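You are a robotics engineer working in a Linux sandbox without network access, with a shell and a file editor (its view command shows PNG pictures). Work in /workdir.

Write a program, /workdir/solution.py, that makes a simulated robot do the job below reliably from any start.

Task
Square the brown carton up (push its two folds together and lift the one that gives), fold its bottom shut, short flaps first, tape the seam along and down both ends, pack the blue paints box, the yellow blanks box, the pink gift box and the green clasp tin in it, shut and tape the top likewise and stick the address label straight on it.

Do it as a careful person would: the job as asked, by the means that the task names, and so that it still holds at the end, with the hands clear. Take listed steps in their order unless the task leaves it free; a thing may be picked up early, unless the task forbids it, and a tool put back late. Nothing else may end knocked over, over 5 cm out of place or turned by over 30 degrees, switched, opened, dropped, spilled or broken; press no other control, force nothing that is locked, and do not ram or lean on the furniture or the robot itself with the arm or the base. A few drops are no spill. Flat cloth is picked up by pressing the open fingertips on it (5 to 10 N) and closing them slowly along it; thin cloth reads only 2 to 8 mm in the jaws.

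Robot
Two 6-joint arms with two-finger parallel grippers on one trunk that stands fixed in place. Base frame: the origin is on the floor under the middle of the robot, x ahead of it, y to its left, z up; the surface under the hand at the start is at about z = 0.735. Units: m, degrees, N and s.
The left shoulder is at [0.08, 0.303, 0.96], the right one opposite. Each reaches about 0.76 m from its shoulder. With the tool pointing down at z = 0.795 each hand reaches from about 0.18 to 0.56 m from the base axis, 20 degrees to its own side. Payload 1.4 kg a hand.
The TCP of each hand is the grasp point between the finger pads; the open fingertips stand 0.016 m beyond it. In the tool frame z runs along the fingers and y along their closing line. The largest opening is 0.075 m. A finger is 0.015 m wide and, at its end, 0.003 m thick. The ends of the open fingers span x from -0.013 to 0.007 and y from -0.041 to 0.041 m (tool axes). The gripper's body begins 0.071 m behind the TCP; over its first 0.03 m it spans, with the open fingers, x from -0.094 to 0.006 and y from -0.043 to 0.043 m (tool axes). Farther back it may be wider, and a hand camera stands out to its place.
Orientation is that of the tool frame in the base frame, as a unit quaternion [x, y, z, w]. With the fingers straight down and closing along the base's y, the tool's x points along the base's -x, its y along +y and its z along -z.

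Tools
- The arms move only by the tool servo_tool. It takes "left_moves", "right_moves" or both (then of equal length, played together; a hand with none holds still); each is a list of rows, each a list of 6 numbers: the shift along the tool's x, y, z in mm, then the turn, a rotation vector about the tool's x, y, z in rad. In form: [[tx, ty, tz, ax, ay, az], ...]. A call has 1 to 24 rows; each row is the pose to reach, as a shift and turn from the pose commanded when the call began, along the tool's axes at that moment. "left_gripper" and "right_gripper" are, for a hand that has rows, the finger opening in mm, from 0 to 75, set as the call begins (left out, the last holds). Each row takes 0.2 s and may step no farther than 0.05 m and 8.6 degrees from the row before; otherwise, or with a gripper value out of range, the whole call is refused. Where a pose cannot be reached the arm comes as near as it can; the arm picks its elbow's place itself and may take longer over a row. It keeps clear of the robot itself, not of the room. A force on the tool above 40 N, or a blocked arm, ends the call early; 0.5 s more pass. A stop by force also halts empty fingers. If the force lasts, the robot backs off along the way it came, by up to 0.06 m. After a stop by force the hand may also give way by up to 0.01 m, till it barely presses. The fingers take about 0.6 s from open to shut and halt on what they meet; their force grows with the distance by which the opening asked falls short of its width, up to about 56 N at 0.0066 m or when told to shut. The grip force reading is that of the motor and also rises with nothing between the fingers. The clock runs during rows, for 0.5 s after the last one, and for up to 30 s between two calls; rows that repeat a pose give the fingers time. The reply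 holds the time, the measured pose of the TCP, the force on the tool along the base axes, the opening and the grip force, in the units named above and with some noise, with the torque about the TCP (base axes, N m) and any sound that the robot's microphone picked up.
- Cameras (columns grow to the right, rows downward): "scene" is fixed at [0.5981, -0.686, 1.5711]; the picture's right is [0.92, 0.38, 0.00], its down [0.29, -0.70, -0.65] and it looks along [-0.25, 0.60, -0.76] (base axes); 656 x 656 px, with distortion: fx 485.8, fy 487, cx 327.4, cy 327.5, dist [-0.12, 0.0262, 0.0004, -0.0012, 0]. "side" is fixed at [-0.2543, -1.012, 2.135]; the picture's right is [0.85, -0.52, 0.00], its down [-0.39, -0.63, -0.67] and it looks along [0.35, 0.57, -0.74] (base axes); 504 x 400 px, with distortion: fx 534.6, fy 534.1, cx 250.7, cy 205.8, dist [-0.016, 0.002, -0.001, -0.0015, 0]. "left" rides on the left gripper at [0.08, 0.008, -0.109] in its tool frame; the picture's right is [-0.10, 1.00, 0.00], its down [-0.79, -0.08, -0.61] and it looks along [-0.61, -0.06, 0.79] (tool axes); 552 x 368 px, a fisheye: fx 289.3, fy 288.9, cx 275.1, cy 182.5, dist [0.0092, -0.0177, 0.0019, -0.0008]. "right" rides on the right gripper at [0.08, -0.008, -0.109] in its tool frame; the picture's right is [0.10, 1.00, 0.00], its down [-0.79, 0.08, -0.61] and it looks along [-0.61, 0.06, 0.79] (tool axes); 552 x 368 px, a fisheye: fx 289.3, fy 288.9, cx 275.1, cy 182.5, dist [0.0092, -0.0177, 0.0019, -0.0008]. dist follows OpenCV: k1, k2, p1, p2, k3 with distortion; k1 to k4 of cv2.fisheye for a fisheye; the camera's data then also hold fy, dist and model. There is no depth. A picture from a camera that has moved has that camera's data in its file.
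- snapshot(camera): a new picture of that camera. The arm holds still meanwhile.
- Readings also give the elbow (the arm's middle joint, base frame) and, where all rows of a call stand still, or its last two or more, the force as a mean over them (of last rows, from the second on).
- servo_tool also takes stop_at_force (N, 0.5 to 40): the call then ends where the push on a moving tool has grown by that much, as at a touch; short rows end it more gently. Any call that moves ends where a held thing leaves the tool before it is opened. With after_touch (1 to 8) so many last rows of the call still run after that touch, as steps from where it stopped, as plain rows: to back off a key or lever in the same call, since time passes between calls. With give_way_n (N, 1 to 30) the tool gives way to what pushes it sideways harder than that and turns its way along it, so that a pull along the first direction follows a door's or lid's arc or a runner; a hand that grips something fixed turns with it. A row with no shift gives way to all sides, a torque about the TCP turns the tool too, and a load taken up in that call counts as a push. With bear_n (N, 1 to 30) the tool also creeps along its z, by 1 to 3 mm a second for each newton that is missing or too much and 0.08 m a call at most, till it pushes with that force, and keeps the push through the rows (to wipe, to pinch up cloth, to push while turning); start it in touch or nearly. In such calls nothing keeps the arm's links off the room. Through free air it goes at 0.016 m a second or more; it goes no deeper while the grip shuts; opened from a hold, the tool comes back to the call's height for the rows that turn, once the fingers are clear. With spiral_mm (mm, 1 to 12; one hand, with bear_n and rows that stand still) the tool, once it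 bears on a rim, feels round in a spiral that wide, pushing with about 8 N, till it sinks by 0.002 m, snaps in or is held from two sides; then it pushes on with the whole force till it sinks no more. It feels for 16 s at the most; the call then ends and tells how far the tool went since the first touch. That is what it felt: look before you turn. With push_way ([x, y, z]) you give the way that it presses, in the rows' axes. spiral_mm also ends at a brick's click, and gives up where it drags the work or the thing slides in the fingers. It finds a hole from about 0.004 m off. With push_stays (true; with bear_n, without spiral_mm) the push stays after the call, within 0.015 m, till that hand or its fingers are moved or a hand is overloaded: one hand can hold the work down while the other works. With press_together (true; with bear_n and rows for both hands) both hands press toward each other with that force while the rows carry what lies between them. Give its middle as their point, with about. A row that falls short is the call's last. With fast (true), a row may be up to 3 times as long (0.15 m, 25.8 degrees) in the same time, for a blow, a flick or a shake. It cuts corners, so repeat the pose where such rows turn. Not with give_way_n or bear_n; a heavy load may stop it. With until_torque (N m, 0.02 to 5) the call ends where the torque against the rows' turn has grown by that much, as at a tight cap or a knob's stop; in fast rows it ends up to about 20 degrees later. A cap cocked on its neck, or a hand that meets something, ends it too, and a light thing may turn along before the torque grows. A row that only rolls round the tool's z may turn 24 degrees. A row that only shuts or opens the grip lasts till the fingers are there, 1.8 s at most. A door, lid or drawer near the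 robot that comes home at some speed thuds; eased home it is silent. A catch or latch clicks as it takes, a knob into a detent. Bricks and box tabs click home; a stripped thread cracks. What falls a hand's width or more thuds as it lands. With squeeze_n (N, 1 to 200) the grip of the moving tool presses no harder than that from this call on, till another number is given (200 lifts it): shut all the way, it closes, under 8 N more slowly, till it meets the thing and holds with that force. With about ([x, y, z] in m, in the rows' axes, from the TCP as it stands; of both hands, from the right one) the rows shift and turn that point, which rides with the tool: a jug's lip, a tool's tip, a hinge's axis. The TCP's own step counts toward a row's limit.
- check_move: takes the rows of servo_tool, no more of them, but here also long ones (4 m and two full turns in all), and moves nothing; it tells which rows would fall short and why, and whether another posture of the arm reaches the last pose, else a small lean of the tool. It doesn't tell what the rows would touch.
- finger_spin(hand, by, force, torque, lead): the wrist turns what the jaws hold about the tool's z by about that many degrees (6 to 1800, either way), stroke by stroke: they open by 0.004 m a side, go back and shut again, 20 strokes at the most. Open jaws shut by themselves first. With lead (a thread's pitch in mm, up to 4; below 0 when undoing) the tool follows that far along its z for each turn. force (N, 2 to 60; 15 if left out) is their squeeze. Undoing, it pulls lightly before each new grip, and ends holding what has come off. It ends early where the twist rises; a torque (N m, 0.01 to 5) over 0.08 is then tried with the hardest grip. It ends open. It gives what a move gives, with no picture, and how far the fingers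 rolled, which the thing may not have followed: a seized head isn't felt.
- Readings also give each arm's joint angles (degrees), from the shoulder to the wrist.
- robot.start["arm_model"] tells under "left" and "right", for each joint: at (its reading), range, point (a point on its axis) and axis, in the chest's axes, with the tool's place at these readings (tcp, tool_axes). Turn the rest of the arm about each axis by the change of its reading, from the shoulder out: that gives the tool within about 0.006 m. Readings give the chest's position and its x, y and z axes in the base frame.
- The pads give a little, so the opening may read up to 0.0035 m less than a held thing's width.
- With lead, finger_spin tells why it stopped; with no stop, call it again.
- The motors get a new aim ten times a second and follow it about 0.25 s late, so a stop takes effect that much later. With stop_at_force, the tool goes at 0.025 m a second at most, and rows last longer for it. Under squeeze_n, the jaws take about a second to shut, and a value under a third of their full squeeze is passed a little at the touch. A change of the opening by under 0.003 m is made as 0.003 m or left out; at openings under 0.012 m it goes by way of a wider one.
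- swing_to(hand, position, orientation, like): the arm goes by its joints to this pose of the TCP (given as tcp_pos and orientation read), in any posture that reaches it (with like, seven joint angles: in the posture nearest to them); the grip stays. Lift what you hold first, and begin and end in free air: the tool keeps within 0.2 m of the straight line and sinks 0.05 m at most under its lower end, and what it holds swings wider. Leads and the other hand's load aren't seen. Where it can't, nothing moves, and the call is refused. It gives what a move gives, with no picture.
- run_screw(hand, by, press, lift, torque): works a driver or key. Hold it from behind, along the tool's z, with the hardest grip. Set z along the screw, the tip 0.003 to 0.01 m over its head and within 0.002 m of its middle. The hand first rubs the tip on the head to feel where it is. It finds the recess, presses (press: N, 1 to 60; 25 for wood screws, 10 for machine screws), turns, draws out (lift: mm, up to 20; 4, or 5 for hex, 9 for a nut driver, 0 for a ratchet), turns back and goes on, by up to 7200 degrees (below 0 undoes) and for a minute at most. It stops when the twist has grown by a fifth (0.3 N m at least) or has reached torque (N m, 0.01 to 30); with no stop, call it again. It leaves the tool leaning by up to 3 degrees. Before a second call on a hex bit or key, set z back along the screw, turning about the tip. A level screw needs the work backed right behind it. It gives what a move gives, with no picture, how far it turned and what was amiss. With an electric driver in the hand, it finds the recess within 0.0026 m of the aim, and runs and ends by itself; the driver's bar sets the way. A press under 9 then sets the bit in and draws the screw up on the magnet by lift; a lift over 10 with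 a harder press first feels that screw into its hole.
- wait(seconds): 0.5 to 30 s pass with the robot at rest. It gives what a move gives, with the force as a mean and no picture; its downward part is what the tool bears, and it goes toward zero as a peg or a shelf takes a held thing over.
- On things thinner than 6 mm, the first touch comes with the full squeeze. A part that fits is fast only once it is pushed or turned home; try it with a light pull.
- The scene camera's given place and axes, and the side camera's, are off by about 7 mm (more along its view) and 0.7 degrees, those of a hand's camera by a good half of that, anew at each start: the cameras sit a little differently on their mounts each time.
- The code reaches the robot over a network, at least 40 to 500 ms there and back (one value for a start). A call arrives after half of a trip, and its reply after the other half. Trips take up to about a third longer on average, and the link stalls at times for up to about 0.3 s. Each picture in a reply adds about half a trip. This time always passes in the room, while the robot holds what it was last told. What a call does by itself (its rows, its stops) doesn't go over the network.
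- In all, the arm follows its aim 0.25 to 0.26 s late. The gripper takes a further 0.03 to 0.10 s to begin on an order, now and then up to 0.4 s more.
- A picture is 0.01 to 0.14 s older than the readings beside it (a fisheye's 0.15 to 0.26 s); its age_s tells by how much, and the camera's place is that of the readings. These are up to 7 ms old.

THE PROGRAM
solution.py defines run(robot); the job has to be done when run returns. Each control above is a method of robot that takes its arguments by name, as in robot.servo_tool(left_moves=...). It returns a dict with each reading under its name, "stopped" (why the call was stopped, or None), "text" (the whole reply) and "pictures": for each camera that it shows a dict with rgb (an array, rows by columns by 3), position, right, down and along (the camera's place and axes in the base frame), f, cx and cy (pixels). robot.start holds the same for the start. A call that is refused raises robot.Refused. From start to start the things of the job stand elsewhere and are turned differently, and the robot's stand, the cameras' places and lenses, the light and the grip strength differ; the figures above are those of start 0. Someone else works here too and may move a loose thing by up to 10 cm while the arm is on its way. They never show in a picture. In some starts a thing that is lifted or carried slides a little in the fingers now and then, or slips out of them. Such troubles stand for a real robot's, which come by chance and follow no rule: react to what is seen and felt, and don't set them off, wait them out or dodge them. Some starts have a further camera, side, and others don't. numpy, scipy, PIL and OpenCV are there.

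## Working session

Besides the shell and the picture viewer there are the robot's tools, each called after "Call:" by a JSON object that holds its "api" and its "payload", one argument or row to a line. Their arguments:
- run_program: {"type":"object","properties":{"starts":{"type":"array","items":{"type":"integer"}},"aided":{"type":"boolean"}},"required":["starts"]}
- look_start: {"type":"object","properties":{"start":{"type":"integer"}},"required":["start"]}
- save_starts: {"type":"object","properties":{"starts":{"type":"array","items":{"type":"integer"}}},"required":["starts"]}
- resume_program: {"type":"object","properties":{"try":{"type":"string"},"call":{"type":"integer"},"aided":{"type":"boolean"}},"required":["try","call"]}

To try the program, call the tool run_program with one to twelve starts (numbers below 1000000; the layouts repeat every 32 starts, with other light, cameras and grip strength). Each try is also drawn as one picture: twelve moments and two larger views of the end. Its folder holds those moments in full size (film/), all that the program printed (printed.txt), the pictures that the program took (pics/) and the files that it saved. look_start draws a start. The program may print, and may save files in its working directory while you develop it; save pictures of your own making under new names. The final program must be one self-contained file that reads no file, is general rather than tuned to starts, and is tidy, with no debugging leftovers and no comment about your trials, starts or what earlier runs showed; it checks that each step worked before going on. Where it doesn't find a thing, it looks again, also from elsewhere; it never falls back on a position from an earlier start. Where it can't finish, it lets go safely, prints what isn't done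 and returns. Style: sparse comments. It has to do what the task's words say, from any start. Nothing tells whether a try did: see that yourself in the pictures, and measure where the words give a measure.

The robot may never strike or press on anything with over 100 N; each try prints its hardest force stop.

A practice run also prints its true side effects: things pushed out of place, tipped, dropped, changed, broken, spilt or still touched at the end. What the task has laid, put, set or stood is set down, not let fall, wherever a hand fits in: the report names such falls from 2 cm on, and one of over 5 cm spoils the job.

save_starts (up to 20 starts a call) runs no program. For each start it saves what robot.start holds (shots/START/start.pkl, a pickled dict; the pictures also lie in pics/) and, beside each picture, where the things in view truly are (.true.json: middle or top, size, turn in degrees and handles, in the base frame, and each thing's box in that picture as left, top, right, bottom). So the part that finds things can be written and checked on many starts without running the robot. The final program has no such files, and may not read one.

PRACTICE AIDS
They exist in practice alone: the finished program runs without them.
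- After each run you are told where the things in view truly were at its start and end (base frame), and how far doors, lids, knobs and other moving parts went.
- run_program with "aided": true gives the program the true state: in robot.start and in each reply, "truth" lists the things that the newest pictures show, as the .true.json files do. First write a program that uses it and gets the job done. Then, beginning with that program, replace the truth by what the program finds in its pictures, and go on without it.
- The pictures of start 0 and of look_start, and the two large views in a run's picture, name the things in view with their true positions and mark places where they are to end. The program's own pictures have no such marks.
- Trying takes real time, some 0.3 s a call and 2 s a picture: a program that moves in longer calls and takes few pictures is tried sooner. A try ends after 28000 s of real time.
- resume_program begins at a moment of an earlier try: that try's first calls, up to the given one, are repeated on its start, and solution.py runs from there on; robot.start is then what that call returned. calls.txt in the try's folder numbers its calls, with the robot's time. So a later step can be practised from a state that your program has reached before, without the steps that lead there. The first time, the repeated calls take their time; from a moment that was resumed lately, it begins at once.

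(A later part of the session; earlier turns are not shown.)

```bash
cd /workdir; cat dev/seal.py
```

```text
from setup import *

TOP, ROLLER_RADIUS, SEAM_SPAN = 0.053, 0.012, 0.042
END = HALF_LONG + CARD / 2


def hinge(B, wall):
    """The frame of an upper flap's crease, x outward and z up, by the heading of its wall in the carton's frame."""
    return B @ frame(R=rz(wall)) @ frame((HALF_SHORT, 0, 0.051) if wall % 180 else (HALF_LONG, 0, 0.047))


def on_flap(H, angle, radius, along, gap):
    return at(H, ry(-angle) @ vec(gap, along, radius))


def inward(H, angle):
    return -H[:3, :3] @ ry(-angle)[:, 0]


def on_short(B, arm, angle, gap=0.003, radius=None):
    H = hinge(B, 90 - 90 * arm.side)
    R = ry(np.interp(angle, (130, 150, 172), (25, 8, -10))) @ down(-90 * arm.side, 5 * (arm.side < 0))
    radius = radius or np.interp(angle, (45, 120, 150), (0.06, 0.05, 0.058))
    return arm.within(tip(on_flap(H, angle, radius, 0.025 * arm.side, gap), H[:3, :3] @ R), 1)


def on_near(B, angle, gap=0.002, radius=0.055):
    H = hinge(B, 90)
    return tip(on_flap(H, angle, radius, 0.012, gap), H[:3, :3] @ down(180, np.interp(angle, (0, 90), (70, 45))))


def round_far(B, angle, ahead=0):
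    return tip(on_flap(hinge(B, -90), angle, 0.05, 0.068, 0), B[:3, :3] @ rx(-angle - ahead) @ down(180, 55))


def on_far(B, angle, radius=0.06):
    return tip(on_flap(hinge(B, -90), angle, radius, 0.068, 0.002), B[:3, :3] @ down(180, 55), TIP + (0, 0.025, 0))


def on_seam(B, lean=30):
    return B @ tip((0.07, 0, TOP), down(180, lean))


def gun_at(B, x, z, tilt):
    """The tape gun with its roller at x along the seam and z over it, and its handle tilted up from the way ahead."""
    return B @ frame((x, 0, TOP + z), ry(180 - tilt) @ rx(-90)) @ frame(-ROLLER)


def on_wall(middle, outward, arm, reach):
    """The shut fingertips against the wall that faces the heading outward."""
    n = rz(outward)[:, 0]
    return arm.within(tip(middle + n * reach, turn(np.cross(UP, n), 18) @ down(outward - 90 * arm.side + 15 * (arm.side < 0), 35)))


class Sealing(Setup):
    """Shutting and taping the flaps that are uppermost."""

    def turn_carton(self, yaw):
        """Clasp the standing carton by two fingertips, turn it towards a heading as far as the hands go and centre it on the bench."""
        B = self.box
        now = heading(B[:3, 0])
        axis = wrap(now - 95, 90) + 95
        half = (HALF_SHORT if round((now - axis) / 90) % 2 else HALF_LONG) + 0.005
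        by = np.clip(wrap(yaw - now + 120) - 120, 42 - axis, 140 - axis)
        to = frame((*self.bench[:2, 3], B[2, 3]), rz(now + by))

        def clasp(s, gap=0.0, high=0.0):
            middle = up(blend(B, to, s), 0.03 + high)[:3, 3]
            return {arm: on_wall(middle, axis + s * by + 90 - 90 * arm.side, arm, half + gap) for arm in self.arms}

        def squeeze(s, force):
            return {arm: -arm.side * force * rz(axis + s * by)[:, 0] for arm in self.arms}

        self.travel(clasp(0, 0.03, 0.06), {arm: 0 for arm in self.arms})
        self.move(clasp(0, 0.02))
        self.move(clasp(0), step=0.006, push=squeeze(0, 1))
        self.bear(squeeze(0, 5))
        self.tell('clasp', *self.arms)  #dbg
        n = 1 + int(abs(by) / 31)
        for k in range(n):
            way = [clasp(s) for s in (k + np.arange(1, 5) / 4) / n]
            self.move({arm: [poses[arm] for poses in way] for arm in self.arms}, step=0.015, swing=9, push=squeeze((k + 1) / n, 5))
            self.place_carton(blend(B, to, (k + 1) / n), self.upper, self.lower)
        self.tell('turned', *self.arms)  #dbg
        self.bear(squeeze(1, 0))
        self.move(clasp(1, 0.02))
        self.move(clasp(1, 0.03, 0.06))

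    def set_straight(self, yaw):
        """Bring the standing carton to the bench with this heading."""
        for _ in range(7):
            B = self.see_carton()
            if abs(wrap(heading(B[:3, 0]) - yaw)) < 7 and apart(up(self.bench, B[2, 3] - TABLE), B)[0] < 0.02:
                return B
            self.turn_carton(yaw)
        raise Failure('the carton does not turn')

    def shut_short(self, limit):
        """Fold both short flaps in beyond level, so that they stay; limit is how far the goods let the right one go."""
        B, arms = self.see_carton(loose=6), self.arms
        first = {arm: min(angle, 75) for arm, angle in zip(arms, self.upper)}
        self.travel({arm: arm.within(up(on_short(B, arm, first[arm], 0.025), 0.03)) for arm in arms}, {arm: 0 for arm in arms})
        self.move({arm: on_short(B, arm, first[arm], 0.025) for arm in arms})
        self.settle(*arms)
        for angles, force in (((0, 15, 30, 45), 2), ((60, 75, 90), 2.5), ((105, 120, 135), 3), ((150,), 4.5), ((172,), 4.5)):
            ways = {arm: np.clip(angles, first[arm], most) for arm, most in zip(arms, (172, limit))}
            self.move({arm: [on_short(B, arm, a) for a in way] for arm, way in ways.items()}, step=0.01,
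                      push={arm: force * inward(hinge(B, 90 - 90 * arm.side), way[-1]) for arm, way in ways.items()})
            self.tell(angles[-1], *arms)  #dbg
        self.move({arm: on_short(B, arm, 110, radius=0.05) for arm in arms}, step=0.015, push={arm: NONE for arm in arms})
        self.move({arm: on_short(B, arm, 80, 0.085, 0.03) for arm in arms})
        self.shear = np.clip(self.shear, -2, 2)
        self.see_carton((94, np.interp(limit, (112, 172), (62, 94)), *self.upper[2:]), 6)

    def twist_far(self, B, start, push):
        """Break the crease of the pinched far flap by turning the hand, and hold it half folded."""
        self.move({self.L: [round_far(B, a, 3) for a in np.linspace(min(start + 10, 55), 55, 5)] + [round_far(B, 38)]},
                  step=0.008, swing=5, push={self.L: push})
        self.tell('twist', self.L)  #dbg

    def press_far(self, B):
        """Press the half folded far flap down with one finger, while the right hand keeps the carton from sliding."""
        L, R = self.arms
        L.contact = TIP + (0, 0.025, 0)
        for _ in range(3):
            self.move({L: on_far(B, 30, 0.057), R: R.goal}, swing=5, push={L: NONE, R: -12 * UP}, jaws={L: 0.05})
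            B = self.see_carton((90, 90, 90, 28), 3, shift=0.015, least=0.45)
            for angle, force in ((42, 3), (57, 4.5), (73, 6.5), (90, 8)):
                force *= inward(hinge(B, -90), min(angle + 12, 90))
                self.move({L: on_far(B, angle), R: R.goal}, step=0.006, push={L: force, R: force * (-1, -1, 0) - 12 * UP})
                self.tell(angle, L, R)  #dbg
            if L.lag[2] < 0.009:
                L.contact = TIP
                return B
        raise Failure('the far flap does not go down')

    def shut_long(self, packed):
        """Fold the long flaps down, the near one against the pinched far one, and leave the left hand holding the seam."""
        L, R = self.arms
        B = self.see_carton(loose=6)
        Y, (near, far) = B[:3, 1], np.clip(self.upper[2:], -15, 60)
        pinning = R.within(B @ tip((-0.065, 0.02, 0.042), down(0, 45)))
        self.travel({L: L.within(up(round_far(B, far), 0.06)), R: R.within(up(pinning, 0.075)) if packed else on_near(B, near, 0.025)},
                    {L: 0.05, R: 0 if packed else 0.07})
        self.settle(L, R)
        self.move({L: round_far(B, far), R: pinning if packed else R.goal}, step=0.012, push={R: -3 * UP * packed})
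        self.grip(L, 0, rows=3)
        self.tell('pinch', L, R)  #dbg
        if not 0.0012 < L.width < 0.006:
            raise Failure('the far flap is not pinched')
        if packed:
            self.twist_far(B, far, -3 * UP)
            self.move({R: R.within(up(pinning, 0.033) @ frame((0, 0, -0.07)))}, push={R: NONE})
            self.place_carton(B, (90, 90, near, 38), self.lower)
            self.travel({R: on_near(B, near, 0.025)}, {R: 0.07})
        self.move({R: on_near(B, near, radius=0.06)}, step=0.008)
        for force in (4, 6, 8, 10, 12) if near < 20 else ():
            self.move({R: on_near(B, 18, radius=0.06), L: L.goal}, rows=2, push={R: -force * Y - UP, L: force * Y - 2 * UP})
            self.tell(force, L, R)  #dbg
            if (L.lag - R.lag) @ Y > 0.001:
                break
        for angle in (max(near, 40), 65, 90):
            force = 3 * inward(hinge(B, 90), angle)
            self.move({R: on_near(B, angle), L: L.goal}, step=0.008, push={R: force, L: -(force @ Y) * Y - UP})
            self.tell(angle, L, R)  #dbg
        self.move({R: shifted(R.goal, R.lag * (1, 1, 0)), L: L.goal}, rows=2, push={R: -12 * UP, L: NONE})
        if R.lag[2] > 0.016:
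            raise Failure('the near flap does not go down')
        if not packed:
            self.twist_far(B, far, -UP)
        B = self.press_far(B)
        self.move({L: on_seam(B, 55)}, rows=3, push={L: -10 * UP}, jaws={L: SEAM_SPAN})
        self.move({L: L.goal, R: R.goal}, rows=3, push={L: -13 * UP, R: NONE})
        self.move({R: shifted(R.goal, (-0.02, -0.1, 0.06))})
        self.move({L: on_seam(B)}, rows=3, push={L: -16 * UP})
        self.place_carton(B, SHUT, self.lower)
        self.tell('hold', L)  #dbg
        if abs(L.lag[2]) > 0.012:
            raise Failure('the long flaps are not shut')

    def hold_seam(self):
        self.travel({self.L: up(on_seam(self.box), 0.04)}, {self.L: SEAM_SPAN})
        self.move({self.L: on_seam(self.box)}, step=0.012)
        self.bear({self.L: -14 * UP})

    def lay_strip(self, stop):
        """Roll tape up the right end and along the seam to x = stop, and cut it; the left hand holds the carton until the roller nears it."""
        L, R = self.arms
        B = self.see_carton(shift=0.015, least=0.45)
        X, wall, held = B[:3, 0], -END - ROLLER_RADIUS, L.goal

        def roll(x, z, tilt=112, along=0.0, lift=0.0, **options):
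            goals, push = {R: gun_at(B, x, z, tilt) @ R.hold}, {R: along * X + lift * UP}
            if L.push.any():
                goals[L], push[L] = held, -along * X - 16 * UP
            self.heard = ''
            self.move(goals, push=push, **options)
            self.tell_gun(B, (x, z, tilt, along, lift))  #dbg
            return at(inv(B), R.touch) - TOP * UP

        self.travel({R: gun_at(B, wall - 0.04, 0.02, 115) @ R.hold})
        roll(wall - 0.03, -0.045)
        for depth in (0, 0.008, 0.016, 0.024, 0.032):
            off = roll(wall + depth, -0.045, along=1, step=0.008, rows=2)[0] - wall
            if R.pressing @ X > 1.3:
                break
        else:
            raise Failure('the roller does not meet the carton')
        lever = np.cross(R.pose[:3, 2], R.touch - R.pose[:3, 3]) @ X
        self.load(R, 'gun', R.hold @ frame(R=rz(np.degrees(off / lever))))
        roll(wall - 0.006, -0.056, rows=2)
        roll(wall, -0.052, along=2, rows=2)
        roll(wall, -0.046, along=5.5, lift=0.5, rows=3)
        roll(wall, -0.012, along=5.5, lift=0.5, step=0.007)
        if 'rip' not in self.heard:
            roll(wall - 0.03, -0.012)
            raise Failure('the tape does not take hold')
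        for z in (0.002, 0.008, 0.015, 0.023, 0.032):
            if roll(wall + 0.002, z, along=3.5, lift=0.5, step=0.005)[0] > wall + 0.011:
                break
        else:
            raise Failure('the roller does not get over the edge')
        x = max(at(inv(B), R.touch)[0], -0.1)
        roll(x, ROLLER_RADIUS, along=0.5, lift=-2, step=0.008)
        roll(x + 0.005, ROLLER_RADIUS, along=0.5, lift=-5.5, rows=2)
        roll(-0.02, ROLLER_RADIUS, 100, 0.5, -5.5, step=0.009)
        laid = 'rip' in self.heard
        if stop > -0.02:
            self.bear({L: NONE}, rows=3)
            self.move({L: L.within(shifted(L.goal, 0.09 * X + 0.04 * UP))})
            self.stand_aside(at(B, TOP * UP)[None], [L])
            roll(stop, ROLLER_RADIUS, 90, 0.5, -5.5, step=0.009)
        roll(stop + 0.003, ROLLER_RADIUS, 115, lift=-3)
        roll(stop + 0.003, ROLLER_RADIUS, 126, lift=-3)
        roll(stop - 0.02, 0.09, 110)
        if not laid:
            raise Failure('the tape does not run')

    def tell_gun(self, B, what):  #dbg
        say(self.robot.n, 'roll', vec(*what) * (1000, 1000, 1, 1, 1), 'at', ((at(inv(B), self.R.touch) - TOP * UP) * 1000).round(0), 'P', (self.R.pressing @ B[:3, :3]).round(1), self.heard, self.robot.gun(self.R, B))  #dbg

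    def park_gun(self):
        if self.R.held:
            self.attempt(self.relay_gun, self.park, FOR_TAPING, arms=[self.R])

    def tape_end(self, stop, packed=False):
        """Lay one strip from the right end, after shutting the long flaps if they stand open."""
        self.park_gun()
        self.see_flaps()
        if min(self.upper[2:]) < 80:
            self.shut_long(packed)
        else:
            self.hold_seam()
        self.attempt(self.take, self.R, 'gun', FOR_TAPING, arms=[self.R])
        self.checkpoint('gun')  #dbg
        self.lay_strip(stop)
        self.park_gun()
        if self.L.push.any():
            self.bear({self.L: NONE})
            self.move({self.L: up(self.L.goal, 0.04)})
        self.see_flaps()
        if min(self.upper[2:]) < 80:
            raise Failure('the tape does not hold the flaps')

    def see_flaps(self):
        """Find the standing carton and how far its long flaps have sprung back."""
        self.stand_aside(filling(self.space['carton'])[:, :3], self.arms)
        pic, high = self.look('scene'), self.box[2, 3]
        shape = carton_shape(lambda x: planar(x, high), self.lower)
        x = np.r_[self.box[:2, 3], heading(self.box[:3, 0]), self.shear, self.upper]
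        for _ in range(2):
            x = seek([pic], shape, x, 0.04, (-10, -5, 0, 5, 10))
            for k in (6, 7):
                angles = np.arange(-10, 61, 10) + 30 * (self.upper[k - 4] > 80)
                x = max((np.r_[x[:k], angle, x[k + 1:]] for angle in angles), key=lambda x: likeness(pic, shape, x))
        self.place_carton(planar(x, high), x[4:], self.lower)
        return self.see_carton(loose=5)

    def seal(self, packed):
        """Shut the flaps that are uppermost and tape them with two strips that overlap, one from each end."""
        self.attempt(self.set_straight, SEAM)
        self.attempt(self.shut_short, 112 if packed else 172)
        self.checkpoint('short')  #dbg
        self.attempt(self.tape_end, 0.055, packed)
        self.checkpoint('strip')  #dbg
        self.attempt(self.set_straight, SEAM - 180)
        self.place_carton(self.box @ frame(R=rz(180)), SHUT, self.lower)
        self.checkpoint('round')  #dbg
        self.attempt(self.tape_end, -0.02)
```

```bash
cd /workdir; cat dev/work.py; cat dev/harness.py
```

```text
from seal import *

FLOOR = 0.0085
# For each turn of the carton about its seam, the height of its middle.
POSTURES = {180: 0.127, -90: 0.077, 90: 0.077, 0: 0.053}
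# Where each of the goods enters the carton and where it ends: x, x, y, z, and its tilt away from the wall.
STOWAGE = {'blue': (-0.035, -0.058, 0.037, FLOOR, 15), 'yellow': (-0.04, -0.062, -0.037, FLOOR, -15),
           'pink': (-0.04, -0.06, -0.03, FLOOR + GOODS['yellow'][2], -8), 'green': (0.025, 0.024, 0.028, FLOOR, 6)}
LABEL_PINCH, LABEL_SIDE = 0.046, -0.029
LABEL = Shape([('white', [(*p, 0) for p in oblong(-0.057, 0.057, -0.038, 0.038)])])


def on_end(pivot, yaw, arm, gap):
    """One corner of the shut fingertips against an end wall, so that the carton can swing about it."""
    R = rz(yaw + 90 - 90 * arm.side)
    return tip(pivot + R[:, 0] * (END + 0.003 + gap), R @ rx(-30 * arm.side) @ down(180, 40, -120 * arm.side))


class Job(Sealing):
    """Turning the carton over, packing and labelling it."""

    def see_posture(self):
        """How the carton with its shut bottom is turned about its seam, and its place."""
        x = np.r_[self.box[:2, 3], heading(self.box[:3, 0]), 0, OPEN]
        self.stand_aside(filling(self.space['carton'])[:, :3], self.arms)
        pic, fits = self.look('scene'), []
        for roll, high in POSTURES.items():
            shape = carton_shape(lambda x, T=frame(high * UP, rx(roll)): planar(x) @ T, SHUT)
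            fit = Fit([pic], shape, seek([pic], shape, x, 0.08, range(-24, 25, 8)), (0.03, 0.03, 10, 0, 4, 4, 4, 4), (9, 6, 4, 3, 2.5))
            fits.append((fit.count * fit.support, roll, fit, shape))
        _, roll, fit, shape = max(fits, key=lambda f: f[0])
        say('postures', [(f[1], round(f[0])) for f in fits]); self.robot.judge_carton(pic, shape, fit)  #dbg
        if fit.support < 0.6:
            raise Failure('the carton is not as it should be')
        self.place_carton(planar(fit.x) @ frame(POSTURES[roll] * UP, rx(roll)), fit.x[4:], SHUT)
        return roll, fit.x[:3]

    def swing(self, pivot, high, low, yaw):
        """Hang the carton between two fingertips at a pivot, let it swing round and set it down on the bench."""
        def clasp(p, yaw, gap=0.0):
            return {arm: on_end(p, yaw, arm, gap) for arm in self.arms}

        def squeeze(yaw, force):
            return {arm: -arm.side * force * rz(yaw)[:, 0] for arm in self.arms}

        now, spot = heading(self.box[:3, 0]), self.bench[:3, 3]
        self.travel(clasp(pivot, now, 0.022), {arm: 0 for arm in self.arms})
        self.settle(*self.arms)
        self.move(clasp(pivot, now), step=0.006, push=squeeze(now, 1))
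        self.bear(squeeze(now, 6))
        self.tell('clasp', *self.arms)  #dbg
        self.space['carton'] = [(frame(spot + 0.09 * UP, rz(yaw)), (0.112, 0.13, 0.09))]
        self.move(clasp(spot + (high - 0.03) * UP, 98), step=0.012, push=squeeze(98, 6))
        self.move(clasp(spot + high * UP, 98), step=0.008)
        self.move(clasp(spot + high * UP, yaw), rows=8, push=squeeze(yaw, 6))
        self.tell('hung', *self.arms)  #dbg
        self.move(clasp(spot + low * UP, yaw), step=0.009)
        self.tell('down', *self.arms)  #dbg
        self.bear(squeeze(yaw, 0))
        self.move(clasp(spot + low * UP, yaw, 0.022))
        self.box = frame(spot, rz(yaw))

    def turn_upright(self):
        for _ in range(6):
            roll, x = self.see_posture()
            if roll == 0:
                return
            if roll == 180:
                self.swing(at(planar(x), (0, 0.05, 0.121)), 0.205, 0.128, 98)
            else:
                self.swing(at(planar(x), (0, -0.032 * np.sign(roll), 0.075)), 0.14, 0.084, SEAM)
        raise Failure('the carton does not turn over')

    def fetch(self, name):
        """Take one of the goods as it has to be held for packing, moving it first if that cannot be done where it is."""
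        for _ in range(4):
            self.check_on(name)
            hold = self.packing_hold(name, self.seen[name])
            if hold is not None:
                return self.take(self.packer(name), name, hold)
            if not self.restage(name, self.turning):
                self.slide(name, self.turning)
        raise Failure(f'the {WORDS[name]} cannot be taken')

    def stow(self, name):
        arm = self.packer(name)
        if not arm.held:
            self.fetch(name)
        F, (entry, x, y, z, tilt) = up(self.see_carton(loose=4), TABLE - self.box[2, 3]), STOWAGE[name]
        facing = heading(-arm.hold[:3, 0])
        hold = frame(R=rz(90 + 90 * arm.side - facing + wrap(facing, 180) * (name != 'green'))) @ arm.hold

        def pose(x, y, z, share=1.0):
            return F @ frame((x, y, z), rx(tilt * share)) @ hold

        z += 0.025 * abs(np.sin(np.radians(tilt)))
        way = [arm.within(pose(entry, 0, 0.215, 0), 6), arm.within(pose(entry, 0.6 * y, 0.137, 0.6), 4), arm.within(pose(x + 0.002, y, 0.097), 2)]
        self.travel({arm: way[0]})
        self.settle(arm)
        self.move({arm: way[1:]}, step=0.015)
        self.settle(arm)
        self.tell('in', arm)  #dbg
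        self.move({arm: [pose(x + 0.002, y, z + 0.01), pose(x, y, z - 0.002)]}, step=0.011)
        self.tell('set', arm)  #dbg
        if arm.lag[2] > 0.017 or np.hypot(*arm.lag[:2]) > 0.025:
            self.move({arm: way[::-1]}, step=0.02)
            raise Failure(f'the {WORDS[name]} does not go in')
        self.unload(arm)
        self.grip(arm, arm.width + 0.011, rows=3)
        self.move({arm: [pose(x + 0.002, y, z + 0.03), *way[::-1]]}, step=0.02)
        self.tell('out', arm)  #dbg

    def pack(self):
        self.attempt(self.set_straight, SEAM)
        for name in STOWAGE:
            self.stand_aside(filling(self.space['carton'])[:, :3], [self.other(self.packer(name))])
            self.attempt(self.stow, name, tries=4)
            self.checkpoint(name)  #dbg

    def return_gun(self):
        self.attempt(self.relay_gun, self.gun_home, self.by_handle)

    def peel_label(self):
        """Pinch the label's free end and lift it off the feeder; gives the hold."""
        L = self.L
        self.check_on('label')
        pic = self.peer(L, vec(*self.seen['label'][:2], TABLE + LABEL_HIGH))
        if pic and not self.note_down('label', self.refit('label', [pic], self.seen['label'], 0.025), 0.5, 0.3):
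            self.search('label')
        A, roomy = planar(self.seen['label'], TABLE + LABEL_HIGH), self.roomy(L, 0.026, ('label',))
        holds = [tip((-LABEL_PINCH, 0, 0), down(yaw, lean, -90)) for lean in (65, 72, 57, 50) for yaw in (0, 12, -12, 24, -24)]
        hold = next((h for h in holds if all(roomy(A @ h @ frame((0, 0, -back)), 3, 0.01) for back in (0, 0.05))), holds[0])
        self.travel({L: A @ hold @ frame((0, 0, -0.05))}, {L: 0.026})
        self.move({L: A @ hold @ frame((0, 0, -0.025))}, step=0.015)
        self.settle(L)
        self.move({L: A @ hold}, step=0.008)
        self.grip(L, 0, rows=6)
        self.tell(('label', L.width), L)  #dbg
        self.move({L: up(A @ hold, 0.02)}, step=0.006)
        self.move({L: L.within(up(A @ hold @ frame((0, 0, -0.02)), 0.07))}, step=0.012)
        return hold

    def stick_label(self):
        L, R = self.arms
        self.set_straight(SEAM)
        hold = self.peel_label()
        self.checkpoint('peeled')  #dbg
        B = self.see_carton()
        A = B @ frame((0, LABEL_SIDE, TOP), rz(180))

        def dab(x, high=0.0):
            return R.within(B @ tip((x, LABEL_SIDE, TOP + high), down(0, 35)))

        self.travel({L: up(A @ hold, 0.08)})
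        self.settle(L)
        self.move({L: [up(A @ hold, 0.04), up(A @ hold, 0.006)]}, step=0.008)
        self.travel({R: dab(-0.04, 0.04)}, {R: 0.036})
        for x in (-0.04, -0.005):
            self.move({R: [dab(x, 0.015), dab(x)]}, step=0.01, push={R: NONE})
            self.bear({R: -6 * UP})
        self.grip(L, 0.008, rows=3)
        self.move({L: shifted(L.goal, 0.05 * B[:3, 0])}, step=0.008)
        self.move({L: L.within(shifted(L.goal, 0.04 * B[:3, 0] + 0.055 * UP))})
        self.stand_aside(at(B, TOP * UP)[None], [L])
        for width, xs in ((0.056, (0.02, 0.046, -0.02, -0.046)), (0.016, (-0.046, -0.015, 0.015, 0.046))):
            for x in xs:
                self.move({R: up(R.goal, 0.012)}, rows=2, push={R: NONE})
                self.move({R: [dab(x, 0.012), dab(x)]}, step=0.012, jaws={R: width})
                self.bear({R: -6 * UP})
        self.move({R: up(R.goal, 0.05)}, rows=3, push={R: NONE})
        self.stand_aside(at(B, TOP * UP)[None], [R])

    def stand_bottom_up(self):
        self.attempt(self.drag_flat)
        self.attempt(self.square_up, tries=4)

    def steps(self):
        return (('finding the things', lambda: self.attempt(self.get_bearings)),
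                ('making room', self.clear_table),
                ('squaring the carton', self.stand_bottom_up),
                ('shutting and taping the bottom', lambda: self.seal(False)),
                ('turning the carton upright', lambda: self.attempt(self.turn_upright)),
                ('packing', self.pack),
                ('shutting and taping the top', lambda: self.seal(True)),
                ('putting the tape gun back', self.return_gun),
                ('labelling', lambda: self.attempt(self.stick_label, tries=1)))
import pickle, os, sys, time, traceback
import numpy as np
np.set_printoptions(precision=3,suppress=True,linewidth=200)
_log=None
def say(*a):
    global _log
    if _log is None: _log=open('log.txt','w')
    print(*a,file=_log,flush=True)
class Spy:
    """Counts calls, logs replies and keeps the newest truth."""
    def __init__(s,robot,n=0):
        s._r=robot; s.start=robot.start; s.Refused=robot.Refused; s.n=n; s.truth={}; s.log=[]; s._take(robot.start)
    def _take(s,r):
        for t in r.get('truth') or []: s.truth[t['name']]=dict(t,n=s.n)
    def __getattr__(s,name):
        if name.startswith('__'): raise AttributeError(name)
        f=getattr(s._r,name)
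        def g(**k):
            r=f(**k); s.n+=1; s._take(r); s.last=r
            extra=[l for l in r['text'].split('\n') if not l.startswith(('clock','left_','right_','chest','left joints','right joints','stops so far','stopped in row'))]
            if name!='snapshot' and (extra or r.get('stopped')): say('  [%d]'%s.n,name,r.get('stopped'),extra)
            return r
        return g
    def saw(s,c,pic):
        import cv2
        os.makedirs('snaps',exist_ok=True); p=s.last['pictures'][c]
        pickle.dump(({k:v for k,v in p.items() if k!='rgb'},pic.T,pic.blind.astype(np.float32),pic.cast,s.last.get('truth')),open(f'snaps/{s.n:04d}_{c}.pkl','wb')); cv2.imwrite(f'snaps/{s.n:04d}_{c}.png',p['rgb'][:,:,::-1])
    def judge(s,name,fit):
        import vt
        x=vt.true_x(s.truth,name); d=None if x is None else np.r_[(fit.x-x)[:2]*1000,vt.wrap((fit.x-x)[2],vt.SIGNS[name][3] or 1e-9)].round(1)
        say(s.n,'saw',name,fit.x,'%.2f/%d'%(fit.support,fit.count),'err',d)
    def peek(s):
        if not getattr(s,'peeking',0): return ''
        s.snapshot(camera='scene'); return s.carton()
    def gun(s,arm,B):
        if not getattr(s,'peeking',0): return ''
        import seal as M
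        s.snapshot(camera='scene'); t=s.truth.get('red tape gun')
        if not t or t['n']!=s.n or not t.get('handles'): return s.carton()
        G=arm.pose@M.inv(arm.hold); c=M.vec(*t['centre']); d=M.unit(M.vec(*t['handles'][0])-c); m=G[:3,:3]@M.unit(M.vec(-.093,-.018,0))
        T=M.frame(c,M.Rot.from_rotvec(np.cross(m,d)).as_matrix()@G[:3,:3]); a=s.truth.get('brown carton')
        Bt=B
        if a and a['n']==s.n:
            c=min((M.vec(*a['centre'])+M.rz(a['yaw'])@M.vec(0,k,0) for k in (.075,-.075)),key=lambda c:np.linalg.norm(c-B[:3,3])); h=M.heading(B[:3,0])
            Bt=M.frame(c,M.rz(h+M.wrap(a['yaw']-h,180)))
        X=(M.inv(Bt)@T)[:3,0]
        return 'TRUE %s tilt %.0f'%(((M.at(M.inv(Bt)@T,(.142,-.05,0))-(0,0,.053))*1000).round(0),np.degrees(np.arctan2(-X[2],-X[0])))
    def judge_carton(s,pic,shape,fit):
        import vt,cv2
        im=vt.show(pic,shape,fit.x); os.makedirs('fits',exist_ok=True)
        cv2.imwrite(f'fits/{s.n:04d}.jpg',vt.crop(im,pic,shape.corners(fit.x).reshape(-1,3).mean(0),130))
        say(s.n,'carton',fit.x[:2],fit.x[2:].round(0),'%.2f/%d shown %.2f'%(fit.support,fit.count,fit.shown),'|',s.carton())
    def __getstate__(s): return {}
    def __setstate__(s,d): pass
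    def carton(s):
        o=[]
        for k,t in s.truth.items():
            if 'carton' in k and t['n']>=s.n-2:
                k=k.replace('brown carton','').strip()
                if 'now' in t: abs(t['now'])>2.5 and o.append(''.join(w[0] for w in k.split())+('k' if k.startswith('back') else '')+'=%g'%t['now'])
                elif not k: o.append('C%s y%g t%g'%(t['centre'],t['yaw'],t['tilt']))
                else: pass
        return ' '.join(sorted(o))
def keep(g,tag=''):
    os.makedirs('ck',exist_ok=True); pickle.dump(g,open(f'ck/{g.robot.n}.pkl','wb')); say(f'== checkpoint {g.robot.n} {tag}')
def again(robot,run,n):
    g=pickle.load(open(f'/workdir/runs/{run}/ck/{n}.pkl','rb')); g.robot=Spy(robot,n)
    import rig
    if not hasattr(g,'space'): g.space=rig.Space()
    if type(robot).__name__=='Dry': robot.adopt(g,run,n)
    return g
def guarded(f):
    def run(robot):
        t=time.time(); trace()
        try: f(robot)
        except Exception: say(traceback.format_exc()); print('EXC',traceback.format_exc()[-600 if type(robot).__name__=='Dry' else -90:])
        say('real time',round(time.time()-t))
    return run

def trace():
    import rig
    plain=rig.Rig.send; f=open('trace.txt','w')
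    def send(g,orders,jaws=None,**k):
        n=g.robot.n; aims={a:a.aim.copy() for a in orders}; plain(g,orders,jaws,**k); ok=1
        who=[x.name for x in traceback.extract_stack()[-6:-1] if x.name not in('run','<module>','<genexpr>','<lambda>')]
        for a in orders: print(n+1,g.robot.n,'/'.join(who[-3:]),a.name[0],len(orders[a]),'ok' if ok else 'STOP','q',aims[a].round(0),'dq',(a.link(a.motor,a.way)-aims[a]).round(1),'push',a.push.round(1),'P',a.pressing.round(1),'F',a.force,'w',a.width,file=f,flush=True)
        return ok
    rig.Rig.send=send
```

```bash
cd /workdir; cat dev/eyes.py dev/things.py
```

```text
from things import *
import itertools
from scipy.optimize import least_squares
from harness import say, traceback, keep  #dbg

CAMERA_SPREAD = vec(7, 7, 12, 0.7, 0.7, 0.7)
TRUNK = np.array([(x, y, 0.92, 0.075) for x in (-0.04, 0.05) for y in np.linspace(-0.36, 0.36, 13)]
                 + [(0, 0, z, 0.05) for z in np.arange(1, 1.7, 0.05)])
# For each thing: the tint, height and size of the patch to look for, and by how many degrees it can be turned unnoticed.
SIGNS = {tint: (tint, size[2] / 2, 0.018, 0 if size[0] == size[1] else 180) for tint, size in GOODS.items()}
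SIGNS.update(flat=('card', 0.01, 0.08, 360), gun=('red', 0.054, 0.025, 360), label=('white', LABEL_HIGH, 0.025, 360))
WORDS = {'flat': 'carton', 'gun': 'tape gun', 'label': 'address label', 'blue': 'blue paints box', 'yellow': 'yellow blanks box',
         'pink': 'pink gift box', 'green': 'green clasp tin'}


def loose(x):
    return frame((x[0], x[1], TABLE + x[3]), rz(x[2]) @ rx(x[4]) @ ry(x[5]))


def loose_numbers(T):
    yaw, a, b = Rot.from_matrix(T[:3, :3]).as_euler('ZXY', degrees=True)
    return vec(T[0, 3], T[1, 3], yaw, T[2, 3] - TABLE, a, b)


def from_above(pics, tint, points):
    """The mean match of a tint at each of these points, and whether any picture shows it."""
    flat = points.reshape(-1, 3)
    shown = np.array([pic.shows(flat) for pic in pics])
    match = sum(sample(pic.tint(tint), pic.pixel(flat)) * s for pic, s in zip(pics, shown)) / shown.sum(0).clip(1)
    return match.reshape(points.shape[:2]), shown.any(0).reshape(points.shape[:2])


class Eyes(Rig):
    """The rig with its cameras, and where they last saw each thing as x, y and yaw."""

    def __init__(self, robot):
        super().__init__(robot)
        pictures = robot.start['pictures']
        self.scene, self.askew = View(pictures['scene']).T, np.zeros(6)
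        self.mounts = {arm: inv(arm.read) @ View(pictures[arm.name]).T for arm in self.arms}
        self.casts, self.seen = {}, {}
        self.near, self.right, self.left = 0.2, -0.7, 0.7

    def bulk(self, arm, q):
        joints = forward(arm.side, q)[1]
        return np.vstack([arm.shape()(q), np.c_[np.linspace(joints[0], joints[2], 8), np.full(8, 0.04)]]) + (0, 0, 0, 0.012)

    def look(self, name):
        data = self.call('snapshot', camera=name)['pictures'][name]
        own = next((arm for arm in self.arms if arm.name == name), None)
        blind = [self.bulk(arm, arm.link(arm.motor, arm.way)) for arm in self.arms if arm is not own] + [TRUNK]
        if own:
            blind.append(placed(own.pose, np.vstack([hand_balls(own.width)[:30], own.cargo])) + (0, 0, 0, 0.002))
            T = own.pose @ self.mounts[own] @ twist(own.error[19:] * MM_DEG)
        else:
            T = self.scene @ twist(self.askew * MM_DEG)
        pic = Picture(data, T, np.vstack(blind), self.casts.get(name))
        self.casts[name] = pic.cast
        self.robot.saw(name, pic)  #dbg
        return pic

    def stand_aside(self, points, arms):
        """Draw these arms back to where they hide least of the points from the fixed cameras."""
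        goals = {}
        for arm in arms:
            def cost(q):
                balls = self.bulk(arm, q)
                hidden = behind(self.scene[:3, 3], points, balls).mean()
                return hidden + 3e-4 * abs(q[0] - arm.aim[0]) + 10 * (self.space.ruler()(balls[:-8]) < 0.01)

            q = min((vec(arm.side * h, -12, 101, 78, 0, 0) for h in (0, 30, 60, 90, 110)), key=cost)
            if np.abs(q - arm.aim).max() > 5:
                goals[arm] = arm.stand(arm.error) @ forward(arm.side, q)[0]
        if goals:
            self.travel(goals)

    def roomy(self, arm, width=None, without=()):
        """A test of whether a pose is in reach by so many degrees and free by so many metres."""
        ruler, balls, other = self.space.ruler(without, TABLE - 1), arm.shape(width), self.other(arm).balls()

        def test(T, room, gap):
            if arm.room(T) < room:
                return False
            spheres = balls(arm.angles(T))
            return min(ruler(spheres), arm_gap(spheres, other)) > gap and (spheres[:, 2] - spheres[:, 3]).min() > TABLE
        return test

    def find(self, name, pics):
        """Search all the table for a thing."""
        tint, high, size, period = SIGNS[name]
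        points = grid(np.arange(self.near, self.near + 0.6, 0.01), np.arange(self.right, self.left, 0.01), TABLE + high)

        def blurred(tint, by):
            return cv2.GaussianBlur(from_above(pics, tint, points)[0], (0, 0), by * size / 0.01)

        score = blurred(tint, 1) * blurred('dark', 2) if name == 'label' else blurred(tint, 1) - blurred(tint, 2)
        peaks = np.nonzero((score == cv2.dilate(score, np.ones((7, 7)))) & (score > 0.3 * score.max()) & (score > 0.01))
        fits = []
        for p in points[peaks][np.argsort(-score[peaks])[:3]]:
            for first in (0, 180)[:1 + (period > 180)]:
                x = seek(pics, SHAPES[name], vec(p[0], p[1], first), 0.025 + size / 2, range(-90, 90, 12) if period else (0,))
                fits += [self.refit(name, pics, x + (0, 0, flip), 0.012) for flip in (0, 180)[:1 + (name == 'flat')]]
        return max(fits, key=lambda fit: fit.count * fit.support, default=None)

    def refit(self, name, pics, x, shift):
        turns = SIGNS[name][3] > 0
        x = seek(pics, SHAPES[name], x, shift, (-8, -4, 0, 4, 8) if turns else (0,))
        return Fit(pics, SHAPES[name], x, (0.02, 0.02, 10 * turns))

    def viewpoints(self, arm, target, count):
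        """Poses as unlike each other as may be from which a hand's camera sees the target."""
        chance, roomy, poses = np.random.default_rng(1), self.roomy(arm), []
        for _ in range(1500):
            R = rz(chance.uniform(-130, 130)) @ ry(chance.uniform(-60, 15)) @ rx(chance.uniform(-35, 35)) @ DOWN
            eye = target - R @ unit((-0.4, 0, 0.92)) * chance.uniform(0.24, 0.34)
            T = frame(eye - R @ self.mounts[arm][:3, 3], R)
            if eye[2] - target[2] > 0.19 and roomy(T, 8, 0.025):
                poses.append(T)
        angles = np.array([arm.angles(T) for T in poses]) * (1, 1, 1, 1, 1, 0.5)
        chosen = [int(np.argmin(np.abs(angles - angles.mean(0)).sum(1)))] if poses else []
        while 0 < len(chosen) < min(count, len(poses)):
            chosen.append(int(cdist(angles, angles[chosen]).min(1).argmax()))
        return [poses[i] for i in chosen]

    def sighting(self, name, arm=None):
        """Where a camera makes the flat carton appear, with the whitening for that."""
        pic, shape = self.look(name), SHAPES['flat'].posed(loose)
        x = seek([pic], shape, np.r_[self.seen['flat'], 0, 0, 0], 0.06, range(-9, 10, 3))
        fit = Fit([pic], shape, x, (0.03, 0.03, 5, 0.02, 4, 4), (14, 9, 6, 4, 3, 2.5) if arm else (6, 4, 3, 2.5))
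        say('  sighting', name, fit.x, round(fit.support, 2), fit.count)  #dbg
        if fit.support < 0.55 or fit.count < 50:
            return []
        floor = vec(1e-3, 1e-3, 0.25, 1e-3, 0.3, 0.3) * (1 if arm else 0.5)
        white = np.linalg.inv(np.linalg.cholesky(np.linalg.inv(fit.sureness + 1e-6 * np.eye(6)) + np.diag(floor ** 2)))
        return [(name, pic.T, (arm.motor, arm.way) if arm else None, fit.x, white)]

    def adjust(self, sightings):
        """Settle the errors of arms and cameras so that all sightings agree on the flat carton."""
        arms = {arm.name: arm for arm in self.arms}
        means, spreads = np.r_[ERROR_MEAN, ERROR_MEAN, np.zeros(6)], np.r_[ERROR_SPREAD, ERROR_SPREAD, CAMERA_SPREAD]

        def errors(z):
            return dict(zip(('left', 'right', 'scene'), np.split(means + z[3:] * spreads, [len(ERROR_MEAN), 2 * len(ERROR_MEAN)])))

        def misses(z):
            e, carton, out = errors(z), planar(z[:3]), [z[3:]]
            for name, assumed, joints, x, white in sightings:
                if joints:
                    T = arms[name].hand(*joints, e[name]) @ self.mounts[arms[name]] @ twist(e[name][19:] * MM_DEG)
                else:
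                    T = self.scene @ twist(e[name] * MM_DEG)
                d = loose_numbers(assumed @ inv(T) @ carton) - x
                d = white @ np.r_[d[:2], wrap(d[2]), d[3:]]
                out.append(d / (1 + d @ d / 30) ** 0.25)
            return np.concatenate(out)

        z = least_squares(misses, np.r_[self.seen['flat'], np.zeros(len(spreads))], x_scale='jac', max_nfev=12).x
        say('  adjusted', z[:3], 'misses', np.linalg.norm(misses(z)[len(spreads):].reshape(-1, 6), axis=1).round(1), 'prior', (z[3:] ** 2).sum().round())  #dbg
        self.seen['flat'], self.space['flat'] = z[:3], bulk_of('flat', z[:3])
        self.L.error, self.R.error, self.askew = errors(z).values()
        for arm in self.arms:
            arm.aim = arm.link(arm.motor, arm.way)

    def measure_table(self, pic):
        """Find the table's edges, and fence off the wall at its left end."""
        xs, ys = np.arange(0.1, 0.95, 0.005), np.arange(-0.8, 0.8, 0.005)
        points = grid(xs, ys, TABLE)
        table, shown = from_above([pic], 'table', points)

        def extent(values, axis):
            bare = (table.sum(axis) > 0.3 * shown.sum(axis)) & (shown.sum(axis) > 12)
            return values[cv2.morphologyEx(bare.astype(np.uint8), cv2.MORPH_OPEN, np.ones((5, 1))).ravel() > 0][[0, -1]]

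        self.near, (self.right, self.left) = extent(xs, 1)[0], extent(ys, 0)
        self.space['wall'] = [(frame((0.5, self.left + 0.1, 1)), (1, 0.1, 1))]

    def fence_board(self, pic):
        """Fence off the board at the back of the table, whose foot lies just before its lowest row of drawings."""
        points = grid(np.arange(self.near + 0.3, 0.95, 0.005), np.arange(-0.4, 0.4, 0.005), TABLE)
        prints = points[from_above([pic], 'card', points)[0] > 0.3]
        known, rays = stacked([box for name, x in self.seen.items() for box in bulk_of(name, x)]), pic.T[:3, 3] - prints
        for high in (0, 0.03, 0.06):
            free = box_gaps(prints + rays * high / rays[:, 2:], *known) > 0.018
            prints, rays = prints[free], rays[free]
        prints = prints[(cdist(prints, prints) < 0.012).sum(1) > 9]
        board, half = frame((self.near + 0.42, 0, TABLE)), 0.4
        if len(prints) > 60:
            first = prints[np.argsort(prints[:, 0])[:len(prints) // 2]].mean(0)
            R = max((rz(a) for a in range(-16, 17, 2)), key=lambda R: ((prints - first) @ R)[:, 0].min())
            depth, across, _ = (prints @ R).T
            row = across[depth < depth.min() + 0.04]
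            board, half = frame(R @ (depth.min() - 0.025, (row.min() + row.max()) / 2, TABLE), R), max(0.23, 0.42 - np.ptp(row) / 2 - 0.03)
        self.space['board'] = [(board @ frame(R=ry(15)) @ frame((0.1, 0, 0.15)), (0.1, half, 0.17))]

    def note_down(self, name, fit, least=0.6, shown=0.55):
        """Keep what was seen of a thing if enough of its outline bears it out."""
        if fit is None or fit.support < least or fit.count < 25 or fit.shown < shown:
            say('  not', name, fit and (fit.x, round(fit.support, 2), fit.count, round(fit.shown, 2)))  #dbg
            return False
        self.seen[name], self.space[name] = vec(*fit.x[:2], wrap(fit.x[2])), bulk_of(name, fit.x)
        self.robot.judge(name, fit)  #dbg
        return True

    def peer(self, arm, target):
        """A picture from the hand's camera, taken from as nearly above the target as the arm can get."""
        roomy, best = self.roomy(arm), (-np.inf, None)
        facing = heading(target - (0.06, 0.3 * arm.side, 0))
        for yaw, pitch, off, far in itertools.product((0, -30, 30), (-15, 0, 15, 30), (15, 28, 42), (0.27, 0.34)):
            R = down(facing + yaw, pitch)
            T = frame(target - R @ (ry(-off)[:, 2] * far + self.mounts[arm][:3, 3]), R)
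            if roomy(T, 5, 0.03):
                best = max(best, (-abs(pitch + off) - abs(yaw) / 4 - 100 * far + min(off, 28), T), key=lambda b: b[0])
        if best[1] is None:
            return None
        self.travel({arm: best[1]})
        self.settle(arm, tolerance=1)
        return self.look(arm.name)

    def search(self, name, pic=None):
        """Find a thing with the scene camera, else with the hands' from one place after another."""
        fit = self.find(name, [pic or self.look('scene')])
        if self.note_down(name, fit, 0.72 if name in GOODS else 0.55):
            return
        hints = [fit.x[:2]] if fit and fit.count > 5 else []
        hints += [self.seen[name][:2]] if name in self.seen else []
        for x, y in hints + [(self.near + x, y) for y in (0.35, 0.1, -0.15, -0.4) for x in (0.1, 0.3)]:
            arm = self.L if y > 0 else self.R
            pic = None if arm.held or arm.push.any() else self.peer(arm, vec(x, y, TABLE))
            if pic and self.note_down(name, self.find(name, [pic])):
                return
            if pic:
                self.stand_aside(vec(x, y, TABLE)[None], [arm])
                if self.note_down(name, self.find(name, [self.look('scene')]), 0.72 if name in GOODS else 0.55):
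                    return
        raise Failure(f'the {WORDS[name]} cannot be found')

    def get_bearings(self):
        """Learn the errors of arms and cameras from views of the flat carton, then find everything."""
        self.space['unknown'] = [(frame((0.6, 0, TABLE)), (0.42, 1, 0.095)), (frame((0.75, 0, 1)), (0.13, 0.4, 0.1))]
        self.space['wall'] = [(frame((0.5, 0.6, 1)), (1, 0.1, 1))]
        table = grid(np.linspace(0.25, 0.7, 10), np.linspace(-0.5, 0.5, 21), TABLE).reshape(-1, 3)
        self.stand_aside(table, self.arms)
        self.search('flat')
        sightings = self.sighting('scene')
        for arm in self.arms:
            for T in self.viewpoints(arm, vec(*self.seen['flat'][:2], TABLE), 9):
                self.travel({arm: T})
                self.settle(arm, tolerance=1)
                sightings += self.sighting(arm.name, arm)
            self.stand_aside(table, [arm])
        before = self.seen['flat']
        self.search('flat')
        if np.abs((self.seen['flat'] - before) / (0.005, 0.005, 1.5)).max() > 1:
            raise Failure('the carton was moved')
        if any(sum(s[0] == name for s in sightings) < least for name, least in (('scene', 1), ('left', 3), ('right', 3))):
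            raise Failure('the cameras do not see the carton')
        self.adjust(sightings)
        pic = self.look('scene')
        self.measure_table(pic)
        for name in ('label', 'gun', *GOODS):
            self.search(name, pic)
        self.fence_board(pic)
        del self.space['unknown']
from see import *

HALF_LONG, HALF_SHORT, HALF_HIGH, FLAP, CARD = 0.11, 0.075, 0.052, 0.076, 0.0035
GOODS = {'blue': (0.095, 0.045, 0.038), 'yellow': (0.085, 0.05, 0.034), 'pink': (0.07, 0.05, 0.028), 'green': (0.047, 0.047, 0.034)}
LABEL_HIGH = 0.075
OPEN, SHUT = (0, 0, 0, 0), (90, 90, 90, 90)


def flat_faces():
    """The carton lying flat: the fold that gives at -y, the bottom flaps at -x."""
    def face(x0, x1, y0, y1):
        return 'card', [(x, y, np.interp(y, (0.035, 0.185), (0.0128, 0.007))) for x, y in oblong(x0, x1, y0, y1)]

    faces = [face(-0.051, 0.051, -0.185, 0.035), face(-0.047, 0.047, 0.035, 0.185)]
    for s in (-1, 1):
        faces += [face(s * 0.051, s * 0.127, -0.182, 0.032), face(s * 0.047, s * 0.123, 0.038, 0.182)]
    return faces


def carton_faces(shear, upper, lower):
    """Walls and flaps about the walls' middle; the flaps' angles count inward and are those at +x, -x, +y and -y."""
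    across, faces = rz(-shear)[:, 1] * HALF_SHORT, []
    ends = ((1, -1), (1, 1)), ((-1, 1), (-1, -1)), ((1, 1), (-1, 1)), ((-1, -1), (1, -1))
    for pair, high, above, below in zip(ends, (0.047, 0.047, 0.051, 0.051), upper, lower):
        a, b = (vec(i * HALF_LONG, 0, 0) + j * across for i, j in pair)
        along = unit(b - a)
        out = vec(along[1], -along[0], 0)
        a, b = a + (out - along) * CARD / 2, b + (out + along) * CARD / 2
        faces.append([a - high * UP, b - high * UP, b + high * UP, a + high * UP])
        for way, angle in ((UP, np.radians(above)), (-UP, np.radians(below))):
            p, q = a + 0.004 * along + high * way, b - 0.004 * along + high * way
            flap = (FLAP + CARD / 2 * np.sin(angle)) * (np.cos(angle) * way - np.sin(angle) * out)
            faces.append([p, q, q + flap, p + flap])
    return np.array(faces)


def carton_shape(pose, lower):
    """The carton by x, y, yaw, shear and the angles of its upper flaps; pose gives its frame from them."""
    return Shape([('card', face) for face in carton_faces(0, OPEN, lower)], lambda x: at(pose(x), carton_faces(x[3], x[4:], lower)))


def carton_bulk(B, upper, lower):
    boxes = [(B, (0.112, 0.077, 0.053))]
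    for k, face in enumerate(at(B, carton_faces(0, upper, lower))):
        if k % 3:
            along, out = face[1] - face[0], face[3] - face[0]
            R = np.column_stack([unit(along), unit(out), unit(np.cross(along, out))])
            boxes.append((frame(face.mean(0), R), (np.linalg.norm(along) / 2, FLAP / 2, CARD / 2)))
    return boxes


def tube(x):
    """The frame of the carton that lies where the flat one lay and has been raised to a shear."""
    middle = rx(-x[3]) @ vec(0, 0, HALF_SHORT) + (0, HALF_SHORT, CARD / 2)
    return planar(x) @ frame(middle, np.array([(0, 0, 1), (1, 0, 0), (0, 1, 0)]))


def goods_faces(tint):
    long, wide, high = GOODS[tint]
    return prism(tint, circle(0, 0, long / 2) if long == wide else oblong(-long / 2, long / 2, -wide / 2, wide / 2), 0, high)


SHAPES = {tint: Shape(goods_faces(tint)) for tint in GOODS}
SHAPES['flat'] = Shape(flat_faces())
SHAPES['gun'] = Shape(prism('red', oblong(-0.189, -0.06, -0.0374, -0.0174), 0.016, 0.043) + prism('roll', circle(0, 0, 0.0535), 0.006, 0.054)
                      + [('red', [(*p, 0.0545) for p in circle(0, 0, 0.036)])])
SHAPES['label'] = Shape([('white', [(*p, LABEL_HIGH) for p in oblong(-0.057, 0.057, -0.038, 0.038)])]
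                        + prism('dark', oblong(-0.024, 0.084, -0.059, 0.059), 0, 0.0726))

# The room that each thing takes, as boxes (middle, half sizes) in its own frame.
BULK = {tint: [((0, 0, size[2] / 2), np.divide(size, 2))] for tint, size in GOODS.items()}
BULK['flat'] = [((0, 0, 0.006), (0.127, 0.185, 0.007))]
BULK['gun'] = [((-0.124, -0.027, 0.023), (0.066, 0.012, 0.022)), ((0, 0, 0.029), (0.05, 0.05, 0.029)),
               ((0.078, -0.025, 0.029), (0.04, 0.046, 0.029))]
BULK['label'] = [((0.03, 0, 0.038), (0.056, 0.06, 0.038)), ((0, 0, 0.07), (0.057, 0.038, 0.007))]


def bulk_of(name, x):
    return [(planar(x) @ frame(middle), half) for middle, half in BULK[name]]
```

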